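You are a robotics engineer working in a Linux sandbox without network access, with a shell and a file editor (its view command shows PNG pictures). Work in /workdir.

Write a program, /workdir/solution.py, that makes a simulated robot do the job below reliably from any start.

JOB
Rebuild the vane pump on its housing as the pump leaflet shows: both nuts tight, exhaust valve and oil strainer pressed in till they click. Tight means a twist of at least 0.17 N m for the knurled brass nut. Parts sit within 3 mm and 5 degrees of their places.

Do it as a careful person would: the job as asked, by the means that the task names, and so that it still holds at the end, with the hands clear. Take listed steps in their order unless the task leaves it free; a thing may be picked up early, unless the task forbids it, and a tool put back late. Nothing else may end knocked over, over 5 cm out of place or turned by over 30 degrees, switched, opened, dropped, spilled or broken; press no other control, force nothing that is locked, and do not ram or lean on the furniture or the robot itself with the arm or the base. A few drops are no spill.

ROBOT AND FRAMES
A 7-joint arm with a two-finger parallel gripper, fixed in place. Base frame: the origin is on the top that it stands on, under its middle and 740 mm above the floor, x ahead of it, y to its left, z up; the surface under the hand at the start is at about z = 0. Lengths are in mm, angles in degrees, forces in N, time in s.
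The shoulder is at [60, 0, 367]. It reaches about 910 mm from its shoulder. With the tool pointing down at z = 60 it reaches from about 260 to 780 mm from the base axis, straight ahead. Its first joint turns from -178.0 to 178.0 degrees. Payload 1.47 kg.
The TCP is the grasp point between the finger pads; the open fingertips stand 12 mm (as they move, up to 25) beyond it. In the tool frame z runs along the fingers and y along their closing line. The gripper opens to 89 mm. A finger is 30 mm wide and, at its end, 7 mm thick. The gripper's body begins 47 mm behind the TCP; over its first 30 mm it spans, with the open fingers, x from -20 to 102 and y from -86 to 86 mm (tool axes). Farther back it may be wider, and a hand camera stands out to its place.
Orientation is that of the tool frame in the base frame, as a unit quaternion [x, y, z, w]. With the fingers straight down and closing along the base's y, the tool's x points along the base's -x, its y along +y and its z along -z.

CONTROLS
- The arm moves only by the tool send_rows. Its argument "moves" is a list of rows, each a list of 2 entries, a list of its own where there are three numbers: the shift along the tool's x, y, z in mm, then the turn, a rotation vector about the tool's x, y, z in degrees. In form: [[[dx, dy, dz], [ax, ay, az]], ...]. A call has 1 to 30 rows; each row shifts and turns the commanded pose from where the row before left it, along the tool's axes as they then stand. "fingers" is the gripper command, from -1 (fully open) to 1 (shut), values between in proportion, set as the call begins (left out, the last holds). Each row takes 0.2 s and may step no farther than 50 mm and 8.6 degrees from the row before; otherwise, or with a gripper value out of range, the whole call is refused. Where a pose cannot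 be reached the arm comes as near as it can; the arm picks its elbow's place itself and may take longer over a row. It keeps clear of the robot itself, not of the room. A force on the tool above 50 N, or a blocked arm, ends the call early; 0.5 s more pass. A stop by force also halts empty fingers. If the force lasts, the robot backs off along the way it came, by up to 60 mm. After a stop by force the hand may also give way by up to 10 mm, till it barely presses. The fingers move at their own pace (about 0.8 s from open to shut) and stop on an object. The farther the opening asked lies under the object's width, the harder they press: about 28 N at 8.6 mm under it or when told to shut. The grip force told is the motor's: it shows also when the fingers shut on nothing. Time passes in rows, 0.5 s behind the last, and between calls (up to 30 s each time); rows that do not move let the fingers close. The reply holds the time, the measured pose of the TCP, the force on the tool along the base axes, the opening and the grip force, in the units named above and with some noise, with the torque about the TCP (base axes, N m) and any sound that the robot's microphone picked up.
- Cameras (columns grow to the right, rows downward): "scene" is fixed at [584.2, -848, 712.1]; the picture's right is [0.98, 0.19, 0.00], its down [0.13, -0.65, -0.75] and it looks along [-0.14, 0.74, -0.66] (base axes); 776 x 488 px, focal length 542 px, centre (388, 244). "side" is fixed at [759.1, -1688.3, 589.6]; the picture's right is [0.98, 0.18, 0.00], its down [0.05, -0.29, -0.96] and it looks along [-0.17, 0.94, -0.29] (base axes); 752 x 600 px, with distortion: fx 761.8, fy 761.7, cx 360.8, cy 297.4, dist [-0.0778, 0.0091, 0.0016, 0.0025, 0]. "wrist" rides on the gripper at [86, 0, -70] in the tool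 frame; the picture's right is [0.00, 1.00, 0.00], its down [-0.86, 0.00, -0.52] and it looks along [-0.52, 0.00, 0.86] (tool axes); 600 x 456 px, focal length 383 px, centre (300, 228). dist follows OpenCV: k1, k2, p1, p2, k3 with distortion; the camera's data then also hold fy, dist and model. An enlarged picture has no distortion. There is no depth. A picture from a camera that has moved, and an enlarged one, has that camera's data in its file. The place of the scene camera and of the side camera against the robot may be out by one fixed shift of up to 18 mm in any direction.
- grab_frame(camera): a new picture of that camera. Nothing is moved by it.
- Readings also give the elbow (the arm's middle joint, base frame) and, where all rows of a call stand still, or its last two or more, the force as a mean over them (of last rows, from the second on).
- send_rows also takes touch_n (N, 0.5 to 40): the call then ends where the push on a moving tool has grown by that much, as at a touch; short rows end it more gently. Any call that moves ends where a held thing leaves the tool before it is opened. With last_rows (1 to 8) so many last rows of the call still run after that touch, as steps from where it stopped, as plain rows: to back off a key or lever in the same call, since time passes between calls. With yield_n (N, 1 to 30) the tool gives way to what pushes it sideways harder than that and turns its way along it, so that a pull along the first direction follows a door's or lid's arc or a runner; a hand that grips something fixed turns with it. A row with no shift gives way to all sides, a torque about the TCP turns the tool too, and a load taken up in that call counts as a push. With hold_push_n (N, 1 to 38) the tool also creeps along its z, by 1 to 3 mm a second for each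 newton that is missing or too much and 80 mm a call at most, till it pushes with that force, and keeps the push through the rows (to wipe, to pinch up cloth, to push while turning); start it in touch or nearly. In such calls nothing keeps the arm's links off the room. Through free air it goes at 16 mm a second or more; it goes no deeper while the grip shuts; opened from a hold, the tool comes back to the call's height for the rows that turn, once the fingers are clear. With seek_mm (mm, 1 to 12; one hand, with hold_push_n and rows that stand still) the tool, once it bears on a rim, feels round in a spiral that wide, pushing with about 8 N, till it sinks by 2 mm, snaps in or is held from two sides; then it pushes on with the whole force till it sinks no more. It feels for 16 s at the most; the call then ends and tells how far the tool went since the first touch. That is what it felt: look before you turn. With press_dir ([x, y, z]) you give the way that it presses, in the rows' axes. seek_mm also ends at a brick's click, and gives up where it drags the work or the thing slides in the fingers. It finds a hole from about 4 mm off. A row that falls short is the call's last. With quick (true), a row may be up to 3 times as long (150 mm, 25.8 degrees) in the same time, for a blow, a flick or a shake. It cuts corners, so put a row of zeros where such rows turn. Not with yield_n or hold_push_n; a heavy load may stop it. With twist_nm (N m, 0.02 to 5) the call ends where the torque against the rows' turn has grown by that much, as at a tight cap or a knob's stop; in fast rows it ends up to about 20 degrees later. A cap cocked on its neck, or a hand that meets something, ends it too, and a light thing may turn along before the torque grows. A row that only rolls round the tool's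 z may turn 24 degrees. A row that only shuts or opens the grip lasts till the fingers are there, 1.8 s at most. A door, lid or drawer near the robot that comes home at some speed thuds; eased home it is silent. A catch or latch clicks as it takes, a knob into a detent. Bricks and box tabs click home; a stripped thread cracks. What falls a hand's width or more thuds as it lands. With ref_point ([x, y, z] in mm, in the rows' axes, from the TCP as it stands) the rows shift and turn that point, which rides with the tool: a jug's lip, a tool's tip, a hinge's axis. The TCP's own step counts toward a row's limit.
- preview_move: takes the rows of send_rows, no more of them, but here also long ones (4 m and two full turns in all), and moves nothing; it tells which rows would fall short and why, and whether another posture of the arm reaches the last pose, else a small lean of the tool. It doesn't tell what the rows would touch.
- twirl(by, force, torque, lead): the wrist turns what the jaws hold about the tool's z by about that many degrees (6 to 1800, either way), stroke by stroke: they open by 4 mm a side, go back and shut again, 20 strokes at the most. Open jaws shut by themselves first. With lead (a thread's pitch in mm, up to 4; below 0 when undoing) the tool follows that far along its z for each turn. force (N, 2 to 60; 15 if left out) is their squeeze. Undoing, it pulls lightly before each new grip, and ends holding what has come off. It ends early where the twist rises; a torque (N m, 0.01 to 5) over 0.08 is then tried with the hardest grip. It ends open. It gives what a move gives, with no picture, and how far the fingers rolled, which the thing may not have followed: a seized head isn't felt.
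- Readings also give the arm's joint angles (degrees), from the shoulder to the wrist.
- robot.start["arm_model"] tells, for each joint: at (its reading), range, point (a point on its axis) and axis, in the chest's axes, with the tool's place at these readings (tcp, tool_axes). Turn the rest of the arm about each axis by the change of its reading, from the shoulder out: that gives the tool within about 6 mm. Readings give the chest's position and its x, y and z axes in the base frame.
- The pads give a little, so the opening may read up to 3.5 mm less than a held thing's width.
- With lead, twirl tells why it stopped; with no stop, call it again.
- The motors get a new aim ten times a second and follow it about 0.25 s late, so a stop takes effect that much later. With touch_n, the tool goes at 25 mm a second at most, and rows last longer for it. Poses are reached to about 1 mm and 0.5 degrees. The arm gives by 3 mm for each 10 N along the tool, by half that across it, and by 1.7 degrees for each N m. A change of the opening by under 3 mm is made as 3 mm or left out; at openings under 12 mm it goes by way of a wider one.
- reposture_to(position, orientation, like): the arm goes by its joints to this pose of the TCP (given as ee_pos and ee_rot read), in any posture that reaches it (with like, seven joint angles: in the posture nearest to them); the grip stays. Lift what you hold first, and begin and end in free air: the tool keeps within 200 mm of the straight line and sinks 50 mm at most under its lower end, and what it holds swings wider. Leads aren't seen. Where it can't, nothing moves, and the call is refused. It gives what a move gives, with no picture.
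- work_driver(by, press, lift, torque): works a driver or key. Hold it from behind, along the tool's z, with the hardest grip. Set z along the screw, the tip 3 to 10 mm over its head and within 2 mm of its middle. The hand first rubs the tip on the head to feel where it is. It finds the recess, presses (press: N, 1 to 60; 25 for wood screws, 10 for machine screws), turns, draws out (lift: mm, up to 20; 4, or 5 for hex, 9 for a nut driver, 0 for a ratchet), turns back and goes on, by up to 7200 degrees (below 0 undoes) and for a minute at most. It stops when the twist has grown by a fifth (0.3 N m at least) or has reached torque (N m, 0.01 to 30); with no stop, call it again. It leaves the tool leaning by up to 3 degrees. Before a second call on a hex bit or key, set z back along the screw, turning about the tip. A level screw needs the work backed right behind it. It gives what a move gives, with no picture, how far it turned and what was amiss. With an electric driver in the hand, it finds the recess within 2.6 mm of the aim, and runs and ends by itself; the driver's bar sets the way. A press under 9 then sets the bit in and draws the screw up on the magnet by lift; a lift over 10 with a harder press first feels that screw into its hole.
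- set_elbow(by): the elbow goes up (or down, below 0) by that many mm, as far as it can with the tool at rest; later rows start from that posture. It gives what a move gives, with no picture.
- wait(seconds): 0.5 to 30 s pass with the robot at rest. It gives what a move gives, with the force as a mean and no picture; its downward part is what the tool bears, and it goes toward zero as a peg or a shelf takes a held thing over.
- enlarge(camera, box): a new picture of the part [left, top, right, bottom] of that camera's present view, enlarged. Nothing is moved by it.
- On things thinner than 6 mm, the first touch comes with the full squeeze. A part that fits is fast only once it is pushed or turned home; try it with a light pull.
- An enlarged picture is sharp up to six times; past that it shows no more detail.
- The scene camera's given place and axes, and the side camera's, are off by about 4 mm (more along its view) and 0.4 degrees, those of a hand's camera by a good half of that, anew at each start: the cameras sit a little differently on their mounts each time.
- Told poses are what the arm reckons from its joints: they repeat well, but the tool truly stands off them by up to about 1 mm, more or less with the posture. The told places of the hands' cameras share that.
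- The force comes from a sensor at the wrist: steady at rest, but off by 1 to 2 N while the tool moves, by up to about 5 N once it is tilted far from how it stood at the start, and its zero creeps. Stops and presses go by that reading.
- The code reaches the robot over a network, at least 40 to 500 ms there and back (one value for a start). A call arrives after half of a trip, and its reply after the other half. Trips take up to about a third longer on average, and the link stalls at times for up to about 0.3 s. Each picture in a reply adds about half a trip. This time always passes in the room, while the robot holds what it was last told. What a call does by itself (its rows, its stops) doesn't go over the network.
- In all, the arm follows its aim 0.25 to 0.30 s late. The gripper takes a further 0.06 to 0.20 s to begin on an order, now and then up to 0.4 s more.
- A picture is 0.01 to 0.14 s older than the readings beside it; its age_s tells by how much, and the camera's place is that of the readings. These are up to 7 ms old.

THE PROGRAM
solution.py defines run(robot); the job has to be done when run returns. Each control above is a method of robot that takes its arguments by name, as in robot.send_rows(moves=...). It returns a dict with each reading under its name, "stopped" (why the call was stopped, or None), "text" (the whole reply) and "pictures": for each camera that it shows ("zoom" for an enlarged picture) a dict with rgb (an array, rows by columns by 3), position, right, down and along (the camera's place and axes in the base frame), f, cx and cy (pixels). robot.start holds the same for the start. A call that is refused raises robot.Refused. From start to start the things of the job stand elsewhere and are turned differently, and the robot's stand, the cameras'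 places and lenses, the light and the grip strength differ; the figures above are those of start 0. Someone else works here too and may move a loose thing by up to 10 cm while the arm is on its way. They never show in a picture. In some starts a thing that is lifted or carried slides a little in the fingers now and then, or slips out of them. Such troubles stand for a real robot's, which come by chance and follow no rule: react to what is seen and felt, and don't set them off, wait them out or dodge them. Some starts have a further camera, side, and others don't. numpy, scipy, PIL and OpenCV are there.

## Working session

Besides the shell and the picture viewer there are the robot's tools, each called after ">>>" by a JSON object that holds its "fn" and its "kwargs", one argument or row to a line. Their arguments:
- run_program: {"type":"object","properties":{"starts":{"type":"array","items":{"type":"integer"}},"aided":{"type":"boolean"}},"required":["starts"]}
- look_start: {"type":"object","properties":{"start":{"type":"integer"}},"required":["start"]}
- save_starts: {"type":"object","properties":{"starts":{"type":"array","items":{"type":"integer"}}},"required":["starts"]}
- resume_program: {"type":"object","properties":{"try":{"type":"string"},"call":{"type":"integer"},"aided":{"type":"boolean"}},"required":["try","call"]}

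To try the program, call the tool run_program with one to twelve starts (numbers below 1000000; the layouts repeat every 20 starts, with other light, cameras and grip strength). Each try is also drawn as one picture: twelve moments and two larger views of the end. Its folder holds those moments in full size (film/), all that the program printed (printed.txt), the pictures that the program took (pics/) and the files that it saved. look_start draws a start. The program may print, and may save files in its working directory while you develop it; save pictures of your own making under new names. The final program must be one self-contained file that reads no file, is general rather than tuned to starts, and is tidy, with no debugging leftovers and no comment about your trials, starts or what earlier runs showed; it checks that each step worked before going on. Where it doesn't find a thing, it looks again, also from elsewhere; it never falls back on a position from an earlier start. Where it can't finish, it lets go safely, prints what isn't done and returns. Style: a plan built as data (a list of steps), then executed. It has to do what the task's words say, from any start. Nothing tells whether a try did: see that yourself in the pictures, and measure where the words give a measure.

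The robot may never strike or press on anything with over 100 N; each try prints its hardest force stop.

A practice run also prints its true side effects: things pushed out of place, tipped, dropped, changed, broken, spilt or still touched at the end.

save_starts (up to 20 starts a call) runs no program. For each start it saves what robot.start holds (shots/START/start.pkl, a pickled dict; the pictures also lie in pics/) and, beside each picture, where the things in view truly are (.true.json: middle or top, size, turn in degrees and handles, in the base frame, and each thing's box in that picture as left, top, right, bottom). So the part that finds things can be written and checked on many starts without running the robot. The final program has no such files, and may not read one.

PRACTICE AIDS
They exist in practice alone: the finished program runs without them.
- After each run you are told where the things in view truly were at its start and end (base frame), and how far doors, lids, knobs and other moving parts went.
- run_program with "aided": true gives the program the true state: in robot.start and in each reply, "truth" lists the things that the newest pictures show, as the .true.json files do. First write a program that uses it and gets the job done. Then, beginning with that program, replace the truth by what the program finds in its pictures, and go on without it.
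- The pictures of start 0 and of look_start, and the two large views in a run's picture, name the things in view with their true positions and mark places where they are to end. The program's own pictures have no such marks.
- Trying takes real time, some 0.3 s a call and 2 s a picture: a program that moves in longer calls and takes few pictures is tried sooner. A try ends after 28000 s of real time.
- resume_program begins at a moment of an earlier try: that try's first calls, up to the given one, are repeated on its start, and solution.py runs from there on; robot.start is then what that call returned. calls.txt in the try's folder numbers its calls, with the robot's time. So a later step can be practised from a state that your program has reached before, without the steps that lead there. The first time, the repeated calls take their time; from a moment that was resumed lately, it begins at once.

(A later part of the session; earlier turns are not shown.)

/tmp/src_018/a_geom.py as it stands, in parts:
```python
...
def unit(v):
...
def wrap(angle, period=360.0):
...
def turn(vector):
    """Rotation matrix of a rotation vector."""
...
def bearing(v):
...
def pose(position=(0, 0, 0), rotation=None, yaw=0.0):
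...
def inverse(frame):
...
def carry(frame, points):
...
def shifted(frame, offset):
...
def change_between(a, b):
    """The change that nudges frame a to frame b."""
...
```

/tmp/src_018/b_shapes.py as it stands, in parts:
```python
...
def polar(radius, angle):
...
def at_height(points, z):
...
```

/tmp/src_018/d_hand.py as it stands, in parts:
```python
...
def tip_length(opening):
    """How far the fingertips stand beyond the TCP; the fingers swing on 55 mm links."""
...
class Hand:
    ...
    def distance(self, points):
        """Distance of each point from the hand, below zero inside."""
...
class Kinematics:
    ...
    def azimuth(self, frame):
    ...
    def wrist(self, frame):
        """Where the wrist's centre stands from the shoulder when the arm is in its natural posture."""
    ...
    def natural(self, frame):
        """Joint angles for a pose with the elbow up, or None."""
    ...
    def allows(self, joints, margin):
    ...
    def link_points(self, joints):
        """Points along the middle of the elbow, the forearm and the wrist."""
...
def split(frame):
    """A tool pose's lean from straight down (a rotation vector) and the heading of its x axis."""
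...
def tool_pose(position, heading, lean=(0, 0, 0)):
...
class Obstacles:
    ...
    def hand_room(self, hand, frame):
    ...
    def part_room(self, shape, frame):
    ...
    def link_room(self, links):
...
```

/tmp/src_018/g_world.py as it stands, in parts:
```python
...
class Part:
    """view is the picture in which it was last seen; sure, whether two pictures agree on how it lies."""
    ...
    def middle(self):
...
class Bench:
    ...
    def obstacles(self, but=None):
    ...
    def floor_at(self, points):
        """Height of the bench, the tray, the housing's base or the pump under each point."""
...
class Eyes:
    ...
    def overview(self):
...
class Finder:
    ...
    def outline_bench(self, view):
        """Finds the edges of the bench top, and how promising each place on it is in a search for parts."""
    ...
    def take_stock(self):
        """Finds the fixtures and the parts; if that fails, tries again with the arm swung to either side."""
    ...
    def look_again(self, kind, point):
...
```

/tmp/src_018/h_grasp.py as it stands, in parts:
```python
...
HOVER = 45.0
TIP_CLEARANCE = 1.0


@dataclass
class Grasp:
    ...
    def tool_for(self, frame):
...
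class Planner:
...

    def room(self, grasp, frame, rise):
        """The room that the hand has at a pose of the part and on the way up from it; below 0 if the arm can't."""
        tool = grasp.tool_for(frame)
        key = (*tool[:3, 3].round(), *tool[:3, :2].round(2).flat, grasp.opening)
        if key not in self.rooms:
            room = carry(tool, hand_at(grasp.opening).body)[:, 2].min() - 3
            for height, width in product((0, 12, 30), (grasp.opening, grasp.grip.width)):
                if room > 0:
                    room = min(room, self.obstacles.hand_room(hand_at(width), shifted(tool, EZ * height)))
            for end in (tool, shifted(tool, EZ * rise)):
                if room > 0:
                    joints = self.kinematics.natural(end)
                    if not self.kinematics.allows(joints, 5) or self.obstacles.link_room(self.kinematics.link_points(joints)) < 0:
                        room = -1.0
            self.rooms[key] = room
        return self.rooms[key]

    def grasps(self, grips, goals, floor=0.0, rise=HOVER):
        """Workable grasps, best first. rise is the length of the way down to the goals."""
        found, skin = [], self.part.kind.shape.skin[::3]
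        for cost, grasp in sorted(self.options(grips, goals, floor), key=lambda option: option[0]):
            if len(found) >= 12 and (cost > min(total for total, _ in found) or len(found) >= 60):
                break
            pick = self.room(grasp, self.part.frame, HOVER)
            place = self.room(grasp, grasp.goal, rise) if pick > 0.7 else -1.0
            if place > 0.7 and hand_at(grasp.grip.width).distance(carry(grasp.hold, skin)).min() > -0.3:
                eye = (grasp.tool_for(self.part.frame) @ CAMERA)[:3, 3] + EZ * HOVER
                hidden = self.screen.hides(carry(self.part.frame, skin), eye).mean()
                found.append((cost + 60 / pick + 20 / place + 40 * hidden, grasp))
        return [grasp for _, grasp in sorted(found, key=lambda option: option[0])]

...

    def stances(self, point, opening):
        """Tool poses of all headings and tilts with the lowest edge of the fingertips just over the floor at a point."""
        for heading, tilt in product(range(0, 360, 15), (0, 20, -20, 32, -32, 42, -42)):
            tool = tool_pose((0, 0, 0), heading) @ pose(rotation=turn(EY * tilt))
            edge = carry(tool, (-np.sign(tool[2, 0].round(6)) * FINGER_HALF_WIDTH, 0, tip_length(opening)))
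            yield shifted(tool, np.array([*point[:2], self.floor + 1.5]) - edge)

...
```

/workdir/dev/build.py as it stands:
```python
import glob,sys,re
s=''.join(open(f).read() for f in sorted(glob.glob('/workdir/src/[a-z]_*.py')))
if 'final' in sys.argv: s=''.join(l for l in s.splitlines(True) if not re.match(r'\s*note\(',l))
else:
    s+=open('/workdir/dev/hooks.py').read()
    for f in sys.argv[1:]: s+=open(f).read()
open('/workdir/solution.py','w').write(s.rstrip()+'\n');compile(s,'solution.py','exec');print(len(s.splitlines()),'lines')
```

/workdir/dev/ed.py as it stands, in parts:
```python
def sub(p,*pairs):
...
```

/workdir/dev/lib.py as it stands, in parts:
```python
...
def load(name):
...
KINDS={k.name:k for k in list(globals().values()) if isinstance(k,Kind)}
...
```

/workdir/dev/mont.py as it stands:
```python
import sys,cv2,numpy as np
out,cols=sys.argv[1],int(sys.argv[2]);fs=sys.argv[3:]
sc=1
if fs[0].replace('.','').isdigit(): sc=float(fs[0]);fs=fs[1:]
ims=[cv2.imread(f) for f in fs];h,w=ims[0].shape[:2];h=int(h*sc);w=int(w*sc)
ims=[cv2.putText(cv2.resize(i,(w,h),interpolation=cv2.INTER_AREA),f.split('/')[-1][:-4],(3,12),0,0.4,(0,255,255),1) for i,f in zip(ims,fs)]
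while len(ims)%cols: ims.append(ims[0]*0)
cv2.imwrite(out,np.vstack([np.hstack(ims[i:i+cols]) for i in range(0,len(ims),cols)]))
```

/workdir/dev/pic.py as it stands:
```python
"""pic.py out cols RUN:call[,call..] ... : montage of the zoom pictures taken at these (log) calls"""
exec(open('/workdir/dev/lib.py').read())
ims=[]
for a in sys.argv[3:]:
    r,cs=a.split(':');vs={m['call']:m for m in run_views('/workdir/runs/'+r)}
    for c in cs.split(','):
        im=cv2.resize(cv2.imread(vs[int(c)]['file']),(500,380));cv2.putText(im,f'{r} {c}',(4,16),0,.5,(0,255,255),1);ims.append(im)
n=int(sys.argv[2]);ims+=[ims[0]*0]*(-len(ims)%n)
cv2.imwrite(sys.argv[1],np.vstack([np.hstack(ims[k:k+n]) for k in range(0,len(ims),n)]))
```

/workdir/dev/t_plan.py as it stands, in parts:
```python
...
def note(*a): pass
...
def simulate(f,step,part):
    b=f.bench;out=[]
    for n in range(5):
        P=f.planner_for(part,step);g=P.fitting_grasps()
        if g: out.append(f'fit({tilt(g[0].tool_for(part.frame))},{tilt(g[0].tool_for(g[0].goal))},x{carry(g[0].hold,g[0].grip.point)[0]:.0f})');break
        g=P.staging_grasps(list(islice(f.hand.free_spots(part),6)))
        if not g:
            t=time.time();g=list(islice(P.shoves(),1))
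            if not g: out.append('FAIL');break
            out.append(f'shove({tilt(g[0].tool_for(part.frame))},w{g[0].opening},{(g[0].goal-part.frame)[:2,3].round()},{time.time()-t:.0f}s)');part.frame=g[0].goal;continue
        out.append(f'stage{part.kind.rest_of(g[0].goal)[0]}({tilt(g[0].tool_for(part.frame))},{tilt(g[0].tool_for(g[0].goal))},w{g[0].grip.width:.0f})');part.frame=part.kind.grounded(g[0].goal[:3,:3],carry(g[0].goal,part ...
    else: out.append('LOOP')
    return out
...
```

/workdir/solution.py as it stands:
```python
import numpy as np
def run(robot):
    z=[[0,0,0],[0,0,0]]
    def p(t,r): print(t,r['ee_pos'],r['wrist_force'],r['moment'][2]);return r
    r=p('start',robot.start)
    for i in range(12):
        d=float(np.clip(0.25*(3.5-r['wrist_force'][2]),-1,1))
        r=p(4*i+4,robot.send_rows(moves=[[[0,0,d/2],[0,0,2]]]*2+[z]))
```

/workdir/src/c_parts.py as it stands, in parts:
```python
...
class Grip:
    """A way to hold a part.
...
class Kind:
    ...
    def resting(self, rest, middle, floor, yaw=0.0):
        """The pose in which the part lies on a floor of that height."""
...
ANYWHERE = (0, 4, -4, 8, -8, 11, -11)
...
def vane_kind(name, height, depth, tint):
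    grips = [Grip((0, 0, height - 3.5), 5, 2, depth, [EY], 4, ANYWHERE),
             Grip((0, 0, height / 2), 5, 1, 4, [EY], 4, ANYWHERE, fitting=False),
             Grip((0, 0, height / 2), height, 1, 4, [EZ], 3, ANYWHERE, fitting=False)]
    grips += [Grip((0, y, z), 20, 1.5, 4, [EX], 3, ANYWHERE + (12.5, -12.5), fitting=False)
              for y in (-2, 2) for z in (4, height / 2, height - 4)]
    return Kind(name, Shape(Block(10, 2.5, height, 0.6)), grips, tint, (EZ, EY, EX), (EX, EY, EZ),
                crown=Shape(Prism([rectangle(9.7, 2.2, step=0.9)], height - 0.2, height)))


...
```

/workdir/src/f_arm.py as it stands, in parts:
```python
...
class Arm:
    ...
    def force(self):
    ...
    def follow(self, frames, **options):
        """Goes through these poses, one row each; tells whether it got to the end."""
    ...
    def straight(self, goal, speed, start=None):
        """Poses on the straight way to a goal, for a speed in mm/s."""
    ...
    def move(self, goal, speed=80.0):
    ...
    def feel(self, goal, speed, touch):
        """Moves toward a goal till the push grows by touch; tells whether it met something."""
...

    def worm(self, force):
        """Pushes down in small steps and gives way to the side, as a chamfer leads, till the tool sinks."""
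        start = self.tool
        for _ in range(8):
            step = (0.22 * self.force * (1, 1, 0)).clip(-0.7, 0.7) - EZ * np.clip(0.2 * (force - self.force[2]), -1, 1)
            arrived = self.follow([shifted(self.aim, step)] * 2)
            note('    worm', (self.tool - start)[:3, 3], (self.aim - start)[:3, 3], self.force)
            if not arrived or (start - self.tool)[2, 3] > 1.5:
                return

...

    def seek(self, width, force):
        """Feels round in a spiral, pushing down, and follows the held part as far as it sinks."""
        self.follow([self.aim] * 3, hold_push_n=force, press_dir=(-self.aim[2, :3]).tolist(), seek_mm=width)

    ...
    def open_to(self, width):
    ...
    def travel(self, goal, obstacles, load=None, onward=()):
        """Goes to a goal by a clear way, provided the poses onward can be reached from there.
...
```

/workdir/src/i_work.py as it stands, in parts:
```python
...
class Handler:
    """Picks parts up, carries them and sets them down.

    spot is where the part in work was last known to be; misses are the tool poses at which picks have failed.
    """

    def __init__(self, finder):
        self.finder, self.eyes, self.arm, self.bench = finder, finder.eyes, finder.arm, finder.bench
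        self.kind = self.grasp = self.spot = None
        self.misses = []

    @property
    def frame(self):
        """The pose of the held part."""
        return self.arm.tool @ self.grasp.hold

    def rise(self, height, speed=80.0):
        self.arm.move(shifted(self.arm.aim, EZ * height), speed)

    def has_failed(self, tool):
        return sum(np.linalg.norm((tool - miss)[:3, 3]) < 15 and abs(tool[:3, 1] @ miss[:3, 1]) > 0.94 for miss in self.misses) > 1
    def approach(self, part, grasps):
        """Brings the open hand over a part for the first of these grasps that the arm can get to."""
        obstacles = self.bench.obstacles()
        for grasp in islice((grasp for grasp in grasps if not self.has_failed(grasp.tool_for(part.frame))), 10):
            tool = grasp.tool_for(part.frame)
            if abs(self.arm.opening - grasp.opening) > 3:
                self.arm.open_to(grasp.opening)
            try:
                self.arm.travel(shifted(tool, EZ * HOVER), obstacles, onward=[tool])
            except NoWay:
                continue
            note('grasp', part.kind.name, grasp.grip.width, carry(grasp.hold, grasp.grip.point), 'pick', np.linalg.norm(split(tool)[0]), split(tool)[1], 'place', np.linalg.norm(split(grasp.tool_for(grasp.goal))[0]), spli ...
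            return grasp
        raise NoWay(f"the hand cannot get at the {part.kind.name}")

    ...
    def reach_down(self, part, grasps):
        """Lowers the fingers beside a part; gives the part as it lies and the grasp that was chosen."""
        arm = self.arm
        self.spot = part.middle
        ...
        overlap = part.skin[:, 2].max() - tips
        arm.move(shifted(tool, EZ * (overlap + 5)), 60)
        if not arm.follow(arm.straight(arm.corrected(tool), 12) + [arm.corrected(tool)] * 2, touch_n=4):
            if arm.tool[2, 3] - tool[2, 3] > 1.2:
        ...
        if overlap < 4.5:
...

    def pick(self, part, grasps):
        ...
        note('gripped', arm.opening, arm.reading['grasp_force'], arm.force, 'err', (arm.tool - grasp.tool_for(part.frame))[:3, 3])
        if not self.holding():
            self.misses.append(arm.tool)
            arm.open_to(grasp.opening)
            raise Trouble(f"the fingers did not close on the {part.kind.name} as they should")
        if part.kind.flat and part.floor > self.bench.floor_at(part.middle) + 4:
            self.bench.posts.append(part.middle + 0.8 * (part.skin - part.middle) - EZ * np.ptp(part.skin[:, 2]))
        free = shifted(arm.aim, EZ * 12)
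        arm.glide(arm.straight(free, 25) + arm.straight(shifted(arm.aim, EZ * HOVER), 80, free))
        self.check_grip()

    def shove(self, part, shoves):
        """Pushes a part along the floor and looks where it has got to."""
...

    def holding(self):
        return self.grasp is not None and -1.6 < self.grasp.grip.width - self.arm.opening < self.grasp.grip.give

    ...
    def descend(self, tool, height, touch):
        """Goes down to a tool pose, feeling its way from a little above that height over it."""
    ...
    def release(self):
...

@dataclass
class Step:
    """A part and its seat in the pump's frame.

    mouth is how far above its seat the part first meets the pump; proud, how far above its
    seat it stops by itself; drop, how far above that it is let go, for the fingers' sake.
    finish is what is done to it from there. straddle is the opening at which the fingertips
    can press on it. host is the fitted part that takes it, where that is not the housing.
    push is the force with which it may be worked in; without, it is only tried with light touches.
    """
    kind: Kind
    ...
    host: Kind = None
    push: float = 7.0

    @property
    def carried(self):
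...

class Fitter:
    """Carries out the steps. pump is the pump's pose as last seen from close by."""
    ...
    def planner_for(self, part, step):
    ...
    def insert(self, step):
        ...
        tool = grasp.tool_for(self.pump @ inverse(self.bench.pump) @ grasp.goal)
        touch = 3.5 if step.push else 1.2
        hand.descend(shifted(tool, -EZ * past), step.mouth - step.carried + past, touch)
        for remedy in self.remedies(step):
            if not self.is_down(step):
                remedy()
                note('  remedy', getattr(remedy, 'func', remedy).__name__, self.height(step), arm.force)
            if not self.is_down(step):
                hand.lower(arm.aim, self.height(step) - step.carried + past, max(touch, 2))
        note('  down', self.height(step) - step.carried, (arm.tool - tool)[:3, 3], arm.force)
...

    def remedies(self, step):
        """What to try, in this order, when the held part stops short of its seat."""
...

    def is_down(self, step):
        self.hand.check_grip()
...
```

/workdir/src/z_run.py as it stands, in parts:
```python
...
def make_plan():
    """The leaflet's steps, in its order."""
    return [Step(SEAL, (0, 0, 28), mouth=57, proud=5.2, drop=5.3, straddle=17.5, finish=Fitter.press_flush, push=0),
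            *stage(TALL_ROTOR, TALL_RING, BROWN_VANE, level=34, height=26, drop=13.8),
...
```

>>> {"fn": "resume_program", "kwargs": {
  "try": "019_start55",
  "call": 70
}}

```text
start 55: the program ran to its end; ended at 164 s after 12 calls; force stops 0; side effects: vp seal is still touched; picture: runs/023_start55/film.png
truly, at the start (base frame, mm): orange shaft seal middle [509.0, -239.0, 23.0], turned -45.0 degrees; tall slotted rotor middle [299.0, -184.0, 13.0], turned -177.0 degrees; tall stator ring middle [227.0, -62.0, 13.0], turned -151.0 degrees; tall brown vane middle [540.0, -188.0, 25.0], turned 45.0 degrees; tall brown vane middle [568.0, -216.0, 25.0], turned 45.0 degrees; short slotted rotor middle [303.0, 273.0, 8.0], turned -32.0 degrees; short stator ring middle [363.0, 99.0, 8.0], turned 5.0 degrees; short green vane middle [723.0, -372.0, 8.0], turned -136.0 degrees; short green vane middle [530.0, 32.0, 8.0], turned -30.0 degrees; flat middle plate middle [782.0, -219.0, 15.0], turned -56.0 degrees; black end cover middle [602.0, -70.0, 11.0], turned 127.0 degrees; small steel washer middle [559.0, -289.0, 21.0], turned -45.0 degrees; small steel washer middle [601.0, -332.0, 21.0], turned -45.0 degrees; knurled brass nut middle [396.0, -235.0, 8.0], turned 108.0 degrees; knurled brass nut middle [470.0, 28.0, 8.0], turned 149.0 degrees; red exhaust valve middle [678.0, -175.0, 9.0], turned 177.0 degrees
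truly, at the end (base frame, mm): orange shaft seal middle [431.0, -78.0, 75.0], turned -49.0 degrees; tall slotted rotor middle [299.0, -184.0, 13.0], turned -177.0 degrees; tall stator ring middle [227.0, -62.0, 13.0], turned -151.0 degrees; tall brown vane middle [540.0, -188.0, 25.0], turned 45.0 degrees; tall brown vane middle [568.0, -216.0, 25.0], turned 45.0 degrees; short slotted rotor middle [303.0, 273.0, 8.0], turned -32.0 degrees; short stator ring middle [363.0, 99.0, 8.0], turned 5.0 degrees; short green vane middle [723.0, -372.0, 8.0], turned -136.0 degrees; short green vane middle [530.0, 32.0, 8.0], turned -30.0 degrees; flat middle plate middle [782.0, -219.0, 15.0], turned -56.0 degrees; black end cover middle [602.0, -70.0, 11.0], turned 127.0 degrees; small steel washer middle [559.0, -289.0, 21.0], turned -45.0 degrees; small steel washer middle [601.0, -332.0, 21.0], turned -45.0 degrees; knurled brass nut middle [396.0, -235.0, 8.0], turned 108.0 degrees; knurled brass nut middle [470.0, 28.0, 8.0], turned 149.0 degrees; red exhaust valve middle [678.0, -175.0, 9.0], turned 177.0 degrees
start [431.2, -77.9, 107.4] [-1.1, -0.2, 2.1] 0.01
4 [431.6, -78.0, 107.0] [-1.6, 0.4, 4.0] 0.03
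8 [431.7, -77.8, 107.1] [-0.5, -0.1, 2.5] 0.04
12 [431.3, -77.9, 105.8] [-0.1, -0.2, -0.2] 0.0
16 [431.3, -77.9, 104.5] [-0.1, -0.4, -0.8] 0.0
20 [431.5, -77.9, 103.4] [-0.5, 0.0, -0.9] 0.0
24 [431.5, -77.7, 102.2] [-0.1, -0.4, -0.7] 0.0
28 [431.5, -77.9, 101.9] [0.0, -0.5, -0.1] 0.0
32 [431.2, -77.8, 100.6] [-0.1, -0.4, -0.3] 0.01
36 [431.3, -77.7, 99.7] [-0.2, -0.4, -0.8] 0.01
40 [431.5, -77.8, 98.8] [0.2, 0.0, -0.3] 0.0
44 [431.4, -77.8, 98.3] [0.3, -0.5, -0.1] 0.0
48 [431.3, -77.8, 96.6] [-0.1, -0.3, -0.6] 0.01
```

```bash
cd /workdir && python3 - <<'E'
exec(open('/workdir/dev/ed.py').read())
sub('f_arm.py',
(("    def worm(self, force):","    def seek("),'''    def worm(self, force, twist=np.eye(4)):
        """Pushes down in small steps, each with a twist, and gives way to the side, as a chamfer leads, till the tool sinks."""
        start = self.tool
        for _ in range(8):
            step = (0.22 * self.force * (1, 1, 0)).clip(-0.7, 0.7) - EZ * np.clip(0.25 * (force - self.force[2]), -1, 1)
            arrived = self.follow([shifted(twist @ self.aim, step)] * 2)
            note('    worm', (self.tool - start)[:3, 3], (self.aim - start)[:3, 3], self.force)
            if not arrived or (start - self.tool)[2, 3] > 1.5 and self.force[2] < force - 2.5:
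                return

'''))
sub('i_work.py',
("    push is the force with which it may be worked in; without, it is only tried with light touches.\n","    Where it sticks, it is worked in with the force push, and turned by twist at each step.\n"),
("    push: float = 7.0\n","    push: float = 7.0\n    twist: float = 0.0\n"),
(("        touch = 3.5 if step.push else 1.2","            if not self.is_down(step):\n                remedy()"),'''        touch = min(3.5, step.push / 2)
        hand.descend(shifted(tool, -EZ * past), step.mouth - step.carried + past, touch)
        worm, seek, look = partial(self.work_in, step), partial(arm.seek, force=4), hand.measure_hold
        for remedy in (worm, look, worm, partial(seek, 2.5), worm, partial(seek, 4), worm, worm, look):
'''),
("max(touch, 2))","touch)"),
(("    def remedies(self, step):","    def is_down"),'''    def work_in(self, step):
        """Works a stuck part down, turning it so that the fingers move away from the studs."""
        askew = wrap(bearing(self.pump[:3, 1]) - bearing(self.arm.aim[:3, 1]), 180)
        pivot = pose(self.hand.frame[:3, 3])
        self.arm.worm(step.push, pivot @ pose(yaw=np.copysign(step.twist, askew)) @ inverse(pivot))

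'''))
sub('z_run.py',("""    return [Step(SEAL, (0, 0, 28), mouth=57, proud=5.2, drop=5.3, straddle=17.5, finish=Fitter.press_flush, push=0),""",
"""    return [Step(SEAL, (0, 0, 28), mouth=57, proud=5.2, drop=5.3, straddle=17.5, finish=Fitter.press_flush, push=4, twist=4),"""))
E
cat > dev/t_case.py <<'E'
"""replay real failure states: t_case.py '[0,1,2,3]'"""
import sys
args=sys.argv[1:];sys.argv=['x']
exec(open('/workdir/dev/t_plan.py').read().split("if __name__")[0])
class RunRob(Rob):
    def __init__(s,d): s.start=pickle.load(open(d+'/start.pkl','rb'))
def real(run,nfit=None):
    d='/workdir/runs/'+run;plan=make_plan();f=Fitter(RunRob(d),[s.kind for s in plan]);b=f.bench
    S=pickle.load(open(d+'/states.pkl','rb'));st=[s for s in S.values() if nfit is None or len(s['fitted'])<=nfit][-1]
    b.pump,b.tray,b.leaflet,b.posts=st['pump'],st['tray'],st['leaflet'],list(st['posts'])
    b.loose=[Part(KINDS[x[0]],x[1]) for x in st['loose']];b.fitted=[Part(KINDS[x[0]],x[1]) for x in st['fitted']]
    f.eyes.scene.error=st['serror'];f.finder.outline_bench(f.eyes.overview());return f,plan
CASES=[('016_start46','short rotor',0,(80,190),0,136),('016_start47','exhaust valve',2,(468,-697),0,-110),('016_start57','green vane',0,(284,-453),8,60),('016_start58','green vane',1,(376,-153),8,62),('016_start57','green vane',1,(237,-498),0,None)]
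def case(i):
    run,name,rest,xy,floor,yaw=CASES[i];K=KINDS[name];f,plan=real(run);b=f.bench
    near=[p for p in b.loose if np.linalg.norm(p.middle[:2]-xy)<15];b.loose=[p for p in b.loose if p not in near and (p.kind is not K or 'vane' in name)]
    part=Part(K,K.resting(rest,xy,floor,yaw)) if yaw is not None else near[0];b.loose.append(part);return f,plan[len(b.fitted)],part
if __name__=='__main__':
  for i in eval(args[0]):
    f,step,part=case(i);t=time.time()
    print(CASES[i][0],step.kind.name,part.middle,part.rest,carry(inverse(f.bench.pump),part.middle),round(bearing((inverse(f.bench.pump)@part.frame)[:3,0])),simulate(f,step,part),f'{time.time()-t:.0f}s',flush=True)
E
OMP_NUM_THREADS=1 timeout 500 python3 dev/t_case.py '[0,1,2,3,4]'
```

```text
016_start46 short rotor [ 80.  190.    7.9] 0 [-229.43  -60.38    7.9 ] 136 ['FAIL'] 14s
016_start47 exhaust valve [ 468.   -697.      8.64] 2 [286.07 269.94   8.64] 160 ['FAIL'] 4s
016_start57 green vane [ 284.   -453.     15.65] 0 [42.63 33.29 15.65] 150 ['FAIL'] 23s
016_start58 green vane [ 376.  -153.    10.5] 1 [ 64.31 -43.3   10.5 ] 107 ['FAIL'] 27sTraceback (most recent call last):
  File "/workdir/dev/t_case.py", line 20, in <module>
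    f,step,part=case(i);t=time.time()
                ~~~~^^^
  File "/workdir/dev/t_case.py", line 17, in case
    part=Part(K,K.resting(rest,xy,floor,yaw)) if yaw is not None else near[0];b.loose.append(part);return f,plan[len(b.fitted)],part
                                                                      ~~~~^^^
IndexError: list index out of range
```

```bash
cd /workdir
cat > /tmp/dragtest.py <<'E'
def _run(robot):
    plan=make_plan();f=Fitter(robot,[SEAL]);f.finder.take_stock();a=f.arm;a.open_to(0)
    for name,p,tilt,way in (('nut',(302,180,15),0,(-1,1)),('rotor',(180,205,15.8),40,(1,1)),('vane',(375,-28,15.3),35,(-1,0)),('vane2',(398,2,15.3),35,(-0.94,-0.34)),('valve',(516,50,19),30,(0.77,-0.64)),('plate',(724,176,18),-30,(-1,0)),('ring',(276+35*0.6,-48-35*0.8+3,26),20,(0,-1))):
        t=tool_pose((0,0,0),bearing(np.array(p)-(60,0,0)))@pose(rotation=turn(EY*-tilt))
        e=carry(t,(-np.sign(t[2,0].round(6))*15,0,tip_length(0)));t=shifted(t,np.array(p)-e)
        try: a.travel(shifted(t,EZ*40),f.bench.obstacles())
        except NoWay: print(name,'noway');continue
        a.move(shifted(t,EZ*6),50);a.feel(shifted(t,-EZ*8),6,1.5);z=(a.tool-t)[2,3]
        a.follow([shifted(a.aim,-EZ*1.5)]*3);f0=a.force;w=unit(np.array([*way,0.]));out=[]
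        for i in range(3): a.follow(a.straight(shifted(a.aim,w*10),12));out.append(a.force)
        print(name,round(z,1),f0,*out)
        a.move(shifted(a.aim,EZ*60),60)
E
python3 dev/build.py /tmp/dragtest.py
```

```text
2472 lines
```

>>> {"fn": "run_program", "kwargs": {
  "starts": [52]
}}

```text
start 52: the program ran to its end; ended at 181 s after 93 calls; force stops 0; side effects: none; picture: runs/024_start52/film.png
truly, at the start (base frame, mm): orange shaft seal middle [596.0, 16.0, 23.0], turned -14.0 degrees; tall slotted rotor middle [167.0, 124.0, 13.0], turned -7.0 degrees; tall stator ring middle [276.0, -48.0, 13.0], turned 37.0 degrees; tall brown vane middle [596.0, 76.0, 25.0], turned 76.0 degrees; tall brown vane middle [634.0, 66.0, 25.0], turned 76.0 degrees; short slotted rotor middle [165.0, 210.0, 8.0], turned 19.0 degrees; short stator ring middle [57.0, 280.0, 8.0], turned -101.0 degrees; short green vane middle [375.0, -28.0, 8.0], turned 92.0 degrees; short green vane middle [398.0, 2.0, 8.0], turned -160.0 degrees; flat middle plate middle [724.0, 196.0, 15.0], turned -8.0 degrees; black end cover middle [556.0, 228.0, 11.0], turned 2.0 degrees; small steel washer middle [664.0, -1.0, 21.0], turned -14.0 degrees; small steel washer middle [723.0, -15.0, 21.0], turned -14.0 degrees; knurled brass nut middle [234.0, 181.0, 8.0], turned 171.0 degrees; knurled brass nut middle [302.0, 173.0, 8.0], turned -46.0 degrees; red exhaust valve middle [516.0, 50.0, 9.0], turned 140.0 degrees
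truly, at the end (base frame, mm): orange shaft seal middle [596.0, 16.0, 23.0], turned -14.0 degrees; tall slotted rotor middle [167.0, 124.0, 13.0], turned -7.0 degrees; tall stator ring middle [274.0, -66.0, 13.0], turned 29.0 degrees; tall brown vane middle [596.0, 76.0, 25.0], turned 76.0 degrees; tall brown vane middle [634.0, 66.0, 25.0], turned 76.0 degrees; short slotted rotor middle [183.0, 227.0, 8.0], turned 21.0 degrees; short stator ring middle [57.0, 280.0, 8.0], turned -101.0 degrees; short green vane middle [372.0, -28.0, 3.0], turned 92.0 degrees; short green vane middle [372.0, -9.0, 8.0], turned -160.0 degrees; flat middle plate middle [721.0, 196.0, 15.0], turned -10.0 degrees; black end cover middle [556.0, 228.0, 11.0], turned 2.0 degrees; small steel washer middle [664.0, -1.0, 21.0], turned -14.0 degrees; small steel washer middle [723.0, -15.0, 21.0], turned -14.0 degrees; knurled brass nut middle [234.0, 181.0, 8.0], turned 171.0 degrees; knurled brass nut middle [349.0, 199.0, 8.0], turned -52.0 degrees; red exhaust valve middle [525.0, 44.0, 10.0], turned -31.0 degrees
nut -7.7 [-0.2 -0.2  0. ] [-0.3 -0.2 -0.2] [ 0.4 -0.3 -0.3] [-0.2  0.1 -0.1]
rotor -0.1 [-0.9 -1.4  4.1] [-2.7 -2.1  8. ] [-3.4 -4.2  9.4] [-1.9 -2.5  6.8]
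vane -0.2 [-0.2  0.1  2.8] [-0.2  0.2 -0.3] [0.1 0.2 0. ] [2.7 0.4 2.3]
vane2 -0.2 [-1.1 -0.1  2.9] [1.  1.  5.1] [1.2 0.7 5.1] [1.2 0.7 5.5]
valve -0.1 [-0.3  0.   2.4] [ 0.3 -0.6  2.1] [-0.6 -0.2 -0.1] [-0.2 -0.1 -0.1]
plate -0.0 [0.  0.1 2.5] [ 1.4 -0.4  2.7] [ 1.  -0.4  2.9] [ 1.5 -0.6  3.2]
ring 0.1 [-0.8 -0.1  3.5] [-0.3  4.3  7.6] [-0.7  3.7  6.8] [-0.3  4.2  6.8]
```

```bash
cd /workdir; grep -n "exhaust" runs/016_start47/log.txt | cut -c1-120 | sed -n '1,8p'; python3 - <<'E'
import json,glob
for g in glob.glob('/workdir/shots/7/pics/*.true.json'):
    print([ (t['centre'],t['yaw'],t['tilt']) for t in json.load(open(g))['things'] if 'valve' in t['name']])
E
c=$(grep "verify exhaust" runs/016_start47/log.txt | head -1 | tr -d '[' | cut -d' ' -f1); d=$(grep "saw exhaust" runs/016_start47/log.txt | head -1 | tr -d '[' | cut -d' ' -f1); python3 dev/pic.py v/a.png 2 016_start47:$d,$c;  python3 dev/mont.py v/b.png 2 $(ls shots/7/pics/*.png | grep -v wrist); python3 -c "
import cv2,numpy as np
a=cv2.imread('v/a.png');b=cv2.imread('v/b.png');b=cv2.resize(b,(a.shape[1],int(b.shape[0]*a.shape[1]/b.shape[1])));cv2.imwrite('v/m.png',np.vstack([a,b]))"
```

```text
39:[36 63s]   saw exhaust valve [ 466.27 -696.16    8.64] 2 0.0 0.7
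65:[61 142s]   saw exhaust valve [ 466.12 -697.15    8.64] 2 0.0 0.8
375:[458 1143s] ===== exhaust valve
377:[463 1152s]   verify exhaust valve [ 466.24 -696.92    8.64] 2 0.0 0.83 True
378:[463 1152s]   saw exhaust valve [ 466.24 -696.92    8.64] 2 0.0 1.83
380:[464 1152s] TROUBLE the hand cannot get at the exhaust valve
382:[467 1160s]   saw exhaust valve [ 466.24 -697.23    8.64] 2 0.0 0.8
383:[470 1162s]   verify exhaust valve [ 466.1  -696.9     8.64] 2 0.0 0.85 True
[([468.0, -697.0, 8.0], -110.0, 106)]
[([468.0, -697.0, 8.0], -110.0, 106)]
[([468.0, -697.0, 8.0], -110.0, 106)]
```

View /workdir/v/m.png

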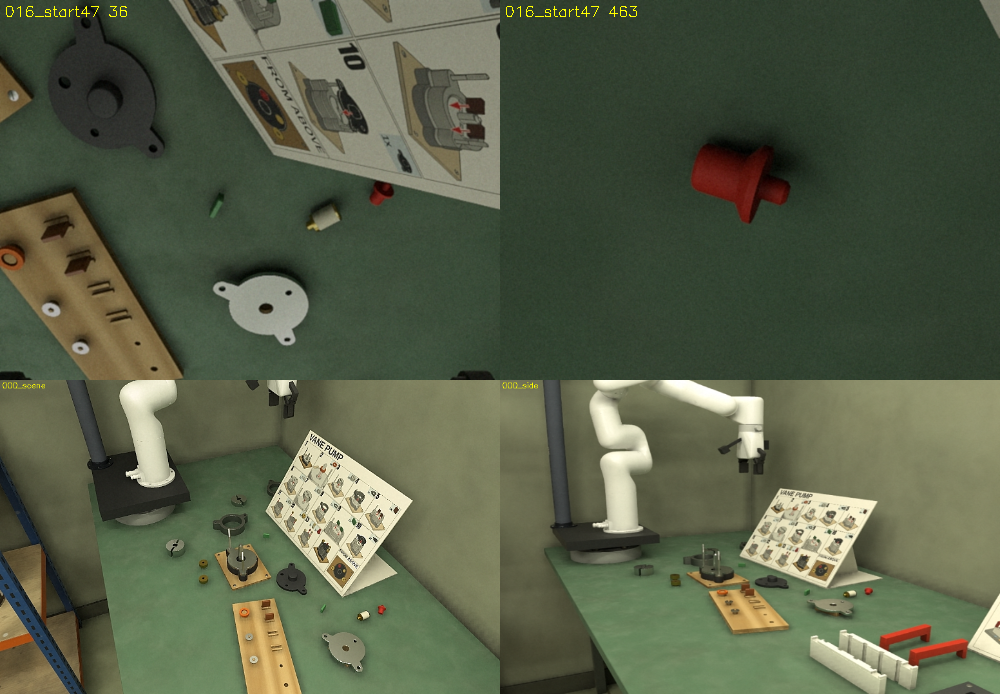

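```bash
cd /workdir && cat > dev/t_scan.py <<'E'
exec(open('/workdir/dev/t_case.py').read().split("if __name__=='__main__':\n  for i in eval(args")[0])
f,step,part=case(1);P=f.planner_for(part,step);K=f.arm.kinematics;O=P.obstacles
print(carry(inverse(f.bench.leaflet),part.middle),carry(inverse(f.bench.leaflet),(60,0,0)),bearing((inverse(f.bench.leaflet)@part.frame)[:3,2]))
az=K.azimuth(part.frame)
for w in (0,30):
  print('opening',w,'rows: heading-az; cols tilt 24..64: hand room/link room/wrist dist')
  for dh in range(-10,61,10):
    row=[]
    for tilt in range(24,65,8):
        t=tool_pose((0,0,0),az+dh)@pose(rotation=turn(EY*tilt))
        if t[:3,2]@(part.middle-K.shoulder)<0 or t[:2,2]@(part.middle-K.shoulder)[:2]<0: t=tool_pose((0,0,0),az+dh)@pose(rotation=turn(-EY*tilt))
        e=carry(t,(-np.sign(t[2,0].round(6))*15,0,tip_length(w)));t=shifted(t,np.array([*part.middle[:2],1.5])-e)
        j=K.natural(t);row.append(f"{O.hand_room(hand_at(w),t):4.0f}/{O.link_room(K.link_points(j)) if j is not None else np.nan:4.0f}/{np.linalg.norm(K.wrist(t)):.0f}")
    print(f'{dh:4d}',*row,sep='  ')
E
OMP_NUM_THREADS=1 python3 dev/t_scan.py
```

```text
[291.17  68.08   8.64] [-430.15 -295.21    0.  ] 156.38892774495744
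opening 0 rows: heading-az; cols tilt 24..64: hand room/link room/wrist dist
 -10    -9/ nan/658   -17/  -4/636   -26/  -6/620   -33/  -9/611   -32/ -15/609   -32/ -23/613
   0    -4/ nan/657   -14/   9/635   -18/  11/619   -23/  10/610   -30/   7/609   -31/   2/616
  10    -1/ nan/658    -9/  21/636   -11/  26/620   -15/  28/611   -20/  18/609   -23/  -9/613
  20     3/ nan/662    -5/  33/641   -11/  39/625   -14/  44/615   -18/   8/611   -23/ -36/612
  30     5/ nan/668     1/  44/648    -4/  51/633    -6/  57/623    -9/  17/618   -12/ -29/618
  40    11/ nan/676     8/ nan/659     5/  63/646     2/  69/637     0/  54/633    -2/   0/633
  50    16/ nan/687    15/ nan/673    13/ nan/663    12/ nan/657    10/ nan/655     9/ nan/657
  60    21/ nan/700    20/ nan/690    20/ nan/684    20/ nan/681    19/ nan/682    16/ nan/687
opening 30 rows: heading-az; cols tilt 24..64: hand room/link room/wrist dist
 -10    -9/ nan/658   -17/  -4/636   -26/  -5/620   -33/  -9/611   -32/ -15/608   -32/ -22/613
   0    -4/ nan/657   -14/   9/634   -18/  11/618   -23/  10/610   -30/   7/609   -30/   2/615
  10    -1/ nan/658    -9/  21/636   -11/  26/620   -15/  28/611   -20/  17/608   -22/  -9/613
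  20     3/ nan/662    -6/  33/640   -11/  39/624   -14/  44/615   -18/   8/610   -23/ -36/611
  30     5/ nan/668     1/  45/648    -4/  51/633    -6/  57/623    -9/  17/618   -12/ -29/618
  40    10/ nan/676     2/ nan/659    -4/  64/646    -6/  69/637    -8/  54/633   -10/  -0/633
  50     6/ nan/687     4/ nan/673     3/ nan/663     1/ nan/657     0/ nan/655    -1/ nan/657
  60    10/ nan/699    10/ nan/690    10/ nan/684     9/ nan/681     9/ nan/682     9/ nan/687
```

```bash
cd /workdir && python3 - <<'E'
exec(open('/workdir/dev/ed.py').read())
sub('c_parts.py',
("""             Grip((0, 0, height / 2), 5, 1, 4, [EY], 4, ANYWHERE, fitting=False),
             Grip((0, 0, height / 2), height, 1, 4, [EZ], 3, ANYWHERE, fitting=False)]
    grips += [Grip((0, y, z), 20, 1.5, 4, [EX], 3, ANYWHERE + (12.5, -12.5), fitting=False)
              for y in (-2, 2) for z in (4, height / 2, height - 4)]
""","""             Grip((0, 0, height / 2), 5, 1, 4, [EY], 4, ANYWHERE, fitting=False)]
    edgewise = [(z, 20, EX) for z in (4, height / 2, height - 4)] + [(height / 2, height, EZ)]
    grips += [Grip((0, y, z), width, 1.5, 4, [way], 3, ANYWHERE + (12.5, -12.5), fitting=False)
              for y in (-2, 2) for z, width, way in edgewise]
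"""))
sub('h_grasp.py',
(("@dataclass\nclass Grasp:","    @property\n    def opening"),'''@dataclass
class Grasp:
    """hold is the part's pose in the tool frame; goal is its pose when it is let go; away leads from the part to free air."""
    grip: Grip
    hold: np.ndarray
    goal: np.ndarray
    away: tuple = (0.0, 0.0, HOVER)

'''),
(("    def room(self, grasp, frame, rise):","    def grasps("),'''    def room(self, grasp, frame, away):
        """The room that the hand has at a pose of the part and on the way away from it; below 0 if the arm can't."""
        tool, away = grasp.tool_for(frame), np.array(away)
        key = (*tool[:3, 3].round(), *tool[:3, :2].round(2).flat, *away, grasp.opening)
        if key not in self.rooms:
            room = carry(tool, hand_at(grasp.opening).body)[:, 2].min() - 3
            for gone in np.arange(0, np.linalg.norm(away) - 5, 15):
                for width in {grasp.opening, grasp.grip.width} if room > 0 else ():
                    room = min(room, self.obstacles.hand_room(hand_at(width), shifted(tool, unit(away) * gone)))
            for end in (tool, shifted(tool, away)):
                if room > 0:
                    joints = self.kinematics.natural(end)
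                    if not self.kinematics.allows(joints, 5) or self.obstacles.link_room(self.kinematics.link_points(joints)) < 0:
                        room = -1.0
            self.rooms[key] = room
        return self.rooms[key]

'''),
("pick = self.room(grasp, self.part.frame, HOVER)","pick = self.room(grasp, self.part.frame, grasp.away)"),
("self.room(grasp, grasp.goal, rise) if pick","self.room(grasp, grasp.goal, EZ * rise) if pick"),
(("    def stances(self, point, opening):",None),'''    def crowding(self, stroke):
        """How hard the part is to get at after it has been pushed by a stroke; tall things count as nearer."""
        part, shape = self.part, self.part.kind.shape
        rooms = [self.obstacles.part_room(shape, shifted(part.frame, stroke * share + 3 * EZ)) for share in np.linspace(0, 1, 9)]
        floors = self.bench.floor_at(part.skin + stroke)
        if stroke.any() and (min(rooms) < min(rooms[0], 0.5) - 0.2 or np.ptp(floors) > 0 or floors[0] > self.floor + 1):
            return np.inf
        middle, points = part.middle + stroke, self.obstacles.points[self.obstacles.points[:, 2] > floors[0] + 1]
        room = (np.linalg.norm((points - middle)[:, :2], axis=1) - 0.6 * points[:, 2].clip(0, 110)).min() - shape.radius
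        reach = np.linalg.norm((middle - self.kinematics.shoulder)[:2])
        return np.clip([30 - room, (reach - 700) / 3, (260 - reach) / 3, 2 * (60 - self.bench.fence.room(middle))], 0, None).sum()

    def stances(self):
        """Poses of the shut hand with a level edge of the fingertips at the origin, each with its bearing and strain."""
        tips = hand_at(0).corners[hand_at(0).corners[:, 2] > tip_length(0) - 1]
        for way, lean, roll in product(range(0, 360, 15), (0, 20, 32, 44, 56), (0, 90, 180, 270)):
            tool = tool_pose((0, 0, 0), way + roll, at_height(polar(lean, way), 0.0))
            ends = carry(tool, tips)
            tool = shifted(tool, -ends[ends[:, 2] < ends[:, 2].min() + 0.1].mean(0))
            strain = self.strain(shifted(tool, self.part.middle), 1.0)
            if np.isfinite(strain) and (lean or not roll):
                yield tool, way, strain

    def from_behind(self, stance, way):
        """Tool poses just behind the part, by its foot or its top, with the ways away from there."""
        part = self.part
        skin, backs = part.skin[::5], np.arange(0, part.kind.shape.radius + 45, 1.5)
        for height in sorted({self.floor + 1.5, max(self.floor + 1.5, skin[:, 2].max() - 4)}):
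            tool = shifted(stance, (*part.middle[:2], height))
            points = carry(inverse(tool), skin + backs[:, None, None] * way)
            near = hand_at(0).distance(points.reshape(-1, 3)).reshape(len(backs), -1).min(1) < 2.5
            yield shifted(tool, -way * (backs[near].max(initial=0) + 1.5)), EZ * HOVER

    def from_above(self, stance, way):
        """Tool poses on top of the part, at its middle or, if it is big, by its leading edge, with the ways away from there."""
        skin = self.part.skin
        top = skin[skin[:, 2] > skin[:, 2].max() - 0.5]
        point = top.mean(0) if self.part.kind.shape.radius < 20 else top[(top @ way).argmax()] - 5 * way
        for away in (EZ * HOVER, EZ * 10 - 110 * stance[:3, 2]):
            yield shifted(stance, point), away

    def shoves(self):
        """Ways to slide the part to where it is easier to get at: pushed from behind, or else dragged under the fingertips."""
        part, options, stances, now = self.part, [], list(self.stances()), self.crowding(np.zeros(3))
        for angle, length in product(range(0, 360, 15), (25, 45, 75)):
            stroke = at_height(polar(length, angle), 0.0)
            crowding = self.crowding(stroke)
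            for stance, way, strain in stances if crowding < max(now - 2, 1) else ():
                cost = strain + length / 4 + 4 * crowding
                options.append((cost + 90 + 200 * part.kind.round, self.from_above, stance, stroke))
                if (way - angle) % 90 == 0:
                    options.append((cost, self.from_behind, stance, stroke))
        for _, method, stance, stroke in sorted(options, key=lambda option: option[0]):
            for tool, away in method(stance, unit(stroke)):
                grasp = Grasp(Grip((0, 0, 0), 0, 0, 0), inverse(tool) @ part.frame, shifted(part.frame, stroke), tuple(away))
                if all(self.room(grasp, shifted(part.frame, stroke * share), away) > 1 for share in (0, 1, 0.5, 0.15, 0.3, 0.7, 0.85)):
                    yield grasp
'''))
sub('i_work.py',
("    spot is where the part in work was last known to be; misses are the tool poses at which picks have failed.\n",
 "    spot is where the part in work was last known to be; misses are the tool poses at which picks\n    have failed; away leads back to free air while the hand is down at a part.\n"),
("self.kind = self.grasp = self.spot = None","self.kind = self.grasp = self.spot = self.away = None"),
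(("        obstacles = self.bench.obstacles()\n        for grasp in islice((grasp","            note('grasp'"),'''        obstacles, barred = self.bench.obstacles(), []
        for grasp in grasps:
            tool = grasp.tool_for(part.frame)
            if len(barred) > 12:
                break
            if self.has_failed(tool) or any(np.linalg.norm(change_between(tool, other)) < 10 for other in barred):
                continue
            if abs(self.arm.opening - grasp.opening) > 3:
                self.arm.open_to(grasp.opening)
            try:
                self.arm.travel(shifted(tool, grasp.away), obstacles, onward=[tool])
            except NoWay:
                barred.append(tool)
                continue
'''),
("        arm.move(shifted(tool, EZ * (overlap + 5)), 60)\n","        self.away = np.array(grasp.away)\n        arm.move(shifted(tool, self.away / self.away[2] * (overlap + 5)), 60)\n"),
("        free = shifted(arm.aim, EZ * 12)\n","        free, self.away = shifted(arm.aim, EZ * 12), None\n"),
(("    def shove(self, part, shoves):","    def holding("),'''    def back_out(self):
        away, self.away = self.away, None
        if away is not None:
            self.arm.move(shifted(self.arm.aim, away), 60)

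    def shove(self, part, shoves):
        """Slides a part along the floor and looks where it has got to."""
        arm = self.arm
        seen, grasp = self.reach_down(part, shoves)
        stroke, start = (grasp.goal - part.frame)[:3, 3], arm.tool
        on_top = hand_at(0).distance(carry(grasp.hold, part.kind.shape.middle[None])) [0] < 0 or grasp.grip.depth < 0
        arm.follow([shifted(arm.aim, EZ * grasp.grip.depth)] * 2)
        arm.feel(shifted(arm.aim, stroke), 16, 9)
        note('shoved', stroke, (arm.tool - start)[:3, 3], arm.force)
        self.spot = seen.middle + (arm.tool - start)[:3, 3]
        arm.follow([shifted(arm.aim, 3 * EZ - unit(stroke))] * 2)
        self.back_out()
        self.finder.fallen.add(part.kind)
        self.finder.look_again(part.kind, self.spot)

'''.replace("        on_top = hand_at(0).distance(carry(grasp.hold, part.kind.shape.middle[None])) [0] < 0 or grasp.grip.depth < 0\n","").replace("EZ * grasp.grip.depth","-EZ * grasp.grip.depth")),
("""        if not self.holding():
            self.release()
        lowest =""","""        if not self.holding():
            self.release()
        self.back_out()
        lowest ="""),
)
sub('h_grasp.py',
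("TIP_CLEARANCE = 1.0\n","TIP_CLEARANCE = 1.0\nPUSH, DRAG = Grip((0, 0, 0), 0, 0, 0), Grip((0, 0, 0), 0, 0, 1.3)\n"),
("options.append((cost + 90 + 200 * part.kind.round, self.from_above, stance, stroke))","options.append((cost + 90 + 200 * part.kind.round, DRAG, stance, stroke))"),
("options.append((cost, self.from_behind, stance, stroke))","options.append((cost, PUSH, stance, stroke))"),
("""        for _, method, stance, stroke in sorted(options, key=lambda option: option[0]):
            for tool, away in method(stance, unit(stroke)):
                grasp = Grasp(Grip((0, 0, 0), 0, 0, 0), inverse""","""        for _, grip, stance, stroke in sorted(options, key=lambda option: option[0]):
            for tool, away in (self.from_above if grip is DRAG else self.from_behind)(stance, unit(stroke)):
                grasp = Grasp(grip, inverse"""))
E
sed -i "s/out.append(f'shove({tilt(g\[0\].tool_for(part.frame))},w{g\[0\].opening},/out.append(f'{\"drag\" if g[0].grip is DRAG else \"push\"}({tilt(g[0].tool_for(part.frame))},a{np.linalg.norm(g[0].away):.0f},/" dev/t_plan.py
(OMP_NUM_THREADS=1 timeout 500 python3 dev/t_case.py '[0,1]' & OMP_NUM_THREADS=1 timeout 500 python3 dev/t_case.py '[2,3]'; wait)
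```

```text
016_start46 short rotor [ 80.  190.    7.9] 0 [-229.43  -60.38    7.9 ] 136 ['FAIL'] 25s
016_start47 exhaust valve [ 468.   -697.      8.64] 2 [286.07 269.94   8.64] 160 ['push(56,a45,[-72.  19.],1s)', 'stage2(16,16,w25)', 'stage1(56,8,w20)', 'fit(40,2,x0)'] 14s
016_start57 green vane [ 284.   -453.     15.65] 0 [42.63 33.29 15.65] 150 ['FAIL'] 41s
016_start58 green vane [ 376.  -153.    10.5] 1 [ 64.31 -43.3   10.5 ] 107 ['drag(32,a45,[-12. -43.],7s)', 'stage0(24,66,w20)', 'fit(8,8,x-4)'] 21s
```

```bash
cd /workdir && cat > dev/t_scan.py <<'E'
exec(open('/workdir/dev/t_case.py').read().split("if __name__=='__main__':\n  for i in eval(args")[0])
for c in eval(args[0]):
    f,step,part=case(c);P=f.planner_for(part,step);K=f.arm.kinematics;O=P.obstacles
    print(c,'now',P.crowding(np.zeros(3)),np.array([P.crowding(at_height(polar(75,a),0.)) for a in range(0,360,30)]).round())
    res=[]
    for st,way,strain in P.stances():
        for a in (range(0,360,45) if c==0 else [0]):
            tool,_=next(P.from_above(st,at_height(polar(1,a),0.)));h=hand_at(0);pts,m=O.near(tool,h.corners.min(0),h.corners.max(0));d=h.distance(pts)-m;i=d.argmin()
            res.append((d[i],tool,pts[i],carry(tool,pts[i]),a))
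    res.sort(key=lambda r:-r[0]);print(len(res))
    for d,tool,p,w,a in res[:6]:
        j=K.natural(tool);print(round(d,1),a,tilt(tool),round(bearing(-tool[:3,2])),round(split(tool)[1]),'pt',p,w,j,None if j is None else round(O.link_room(K.link_points(j))))
E
OMP_NUM_THREADS=1 python3 dev/t_scan.py '[0,2]'
```

```text
0 now 137.0115004011376 [115. 111.  83.  73.  84. 120. 138. 148.  inf  inf 156. 137.]
1648
2.5 90 56 90 -90 pt [ 25.46 -26.71 -12.68] [106.64 220.    70.  ] [ 87.97  40.2   -0.69 125.93  -2.01  69.84 178.88] 66
2.5 90 56 90 90 pt [-25.46  26.71 -12.68] [106.64 220.    70.  ] [ 87.97  40.22  -0.69 125.91  -2.01  69.84  -1.12] 66
-0.2 135 56 90 -90 pt [ 22.77 -16.92 -16.67] [ 83.15 220.    70.  ] [ 89.38  39.76  -0.22 127.05  -0.64  69.18 179.66] 68
-0.7 90 56 90 180 pt [ -3.22 -58.33 -29.46] [ 83.15 220.   100.  ] [ 88.01  41.77  -0.69 124.47  -1.96  69.73 -91.12] 59
-0.7 90 56 90 0 pt [  3.22  58.33 -29.46] [ 83.15 220.   100.  ] [ 88.    41.78  -0.7  124.47  -1.97  69.73  88.88] 59
-0.9 90 56 105 -75 pt [ 20.98  28.85 -19.33] [ 47.91 220.    70.  ] [ 97.28  39.44  -2.73 127.38  -7.7   68.75 175.91] 42
2 now 81.63666121373168 [inf 39. 63. inf inf inf inf inf inf 39. inf inf]
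384
0.5 0 44 -60 30 pt [-4.7  -3.2  24.79] [ 276.08 -448.68   30.  ] [-62.49  77.76  -0.46  41.84  -1.5  104.36 -92.52] 108
0.5 0 44 -60 -150 pt [ 4.7   3.2  24.79] [ 276.08 -448.68   30.  ] [-62.5   77.8   -0.46  41.77  -1.5  104.39  87.47] 108
0.1 0 44 -45 45 pt [ 8.38 -2.71 24.32] [ 284.96 -442.11   30.  ] [ -57.51   74.22   -2.32   48.8    -7.55   99.94 -102.37] 93
0.1 0 44 -45 -135 pt [-8.38  2.71 24.32] [ 284.96 -442.11   30.  ] [-57.52  74.27  -2.32  48.72  -7.56  99.96  77.61] 93
-1.0 0 56 0 180 pt [ 7.44  5.95 22.76] [ 272.7  -447.05   42.74] [-39.11  66.13 -10.39  71.93 -28.03  85.9  146.51] -4
-1.3 0 44 -75 15 pt [-13.07  -1.31  22.97] [ 270.06 -451.48   30.  ] [-67.43  76.44   1.41  44.22   4.6  102.98 -82.37] 103
```

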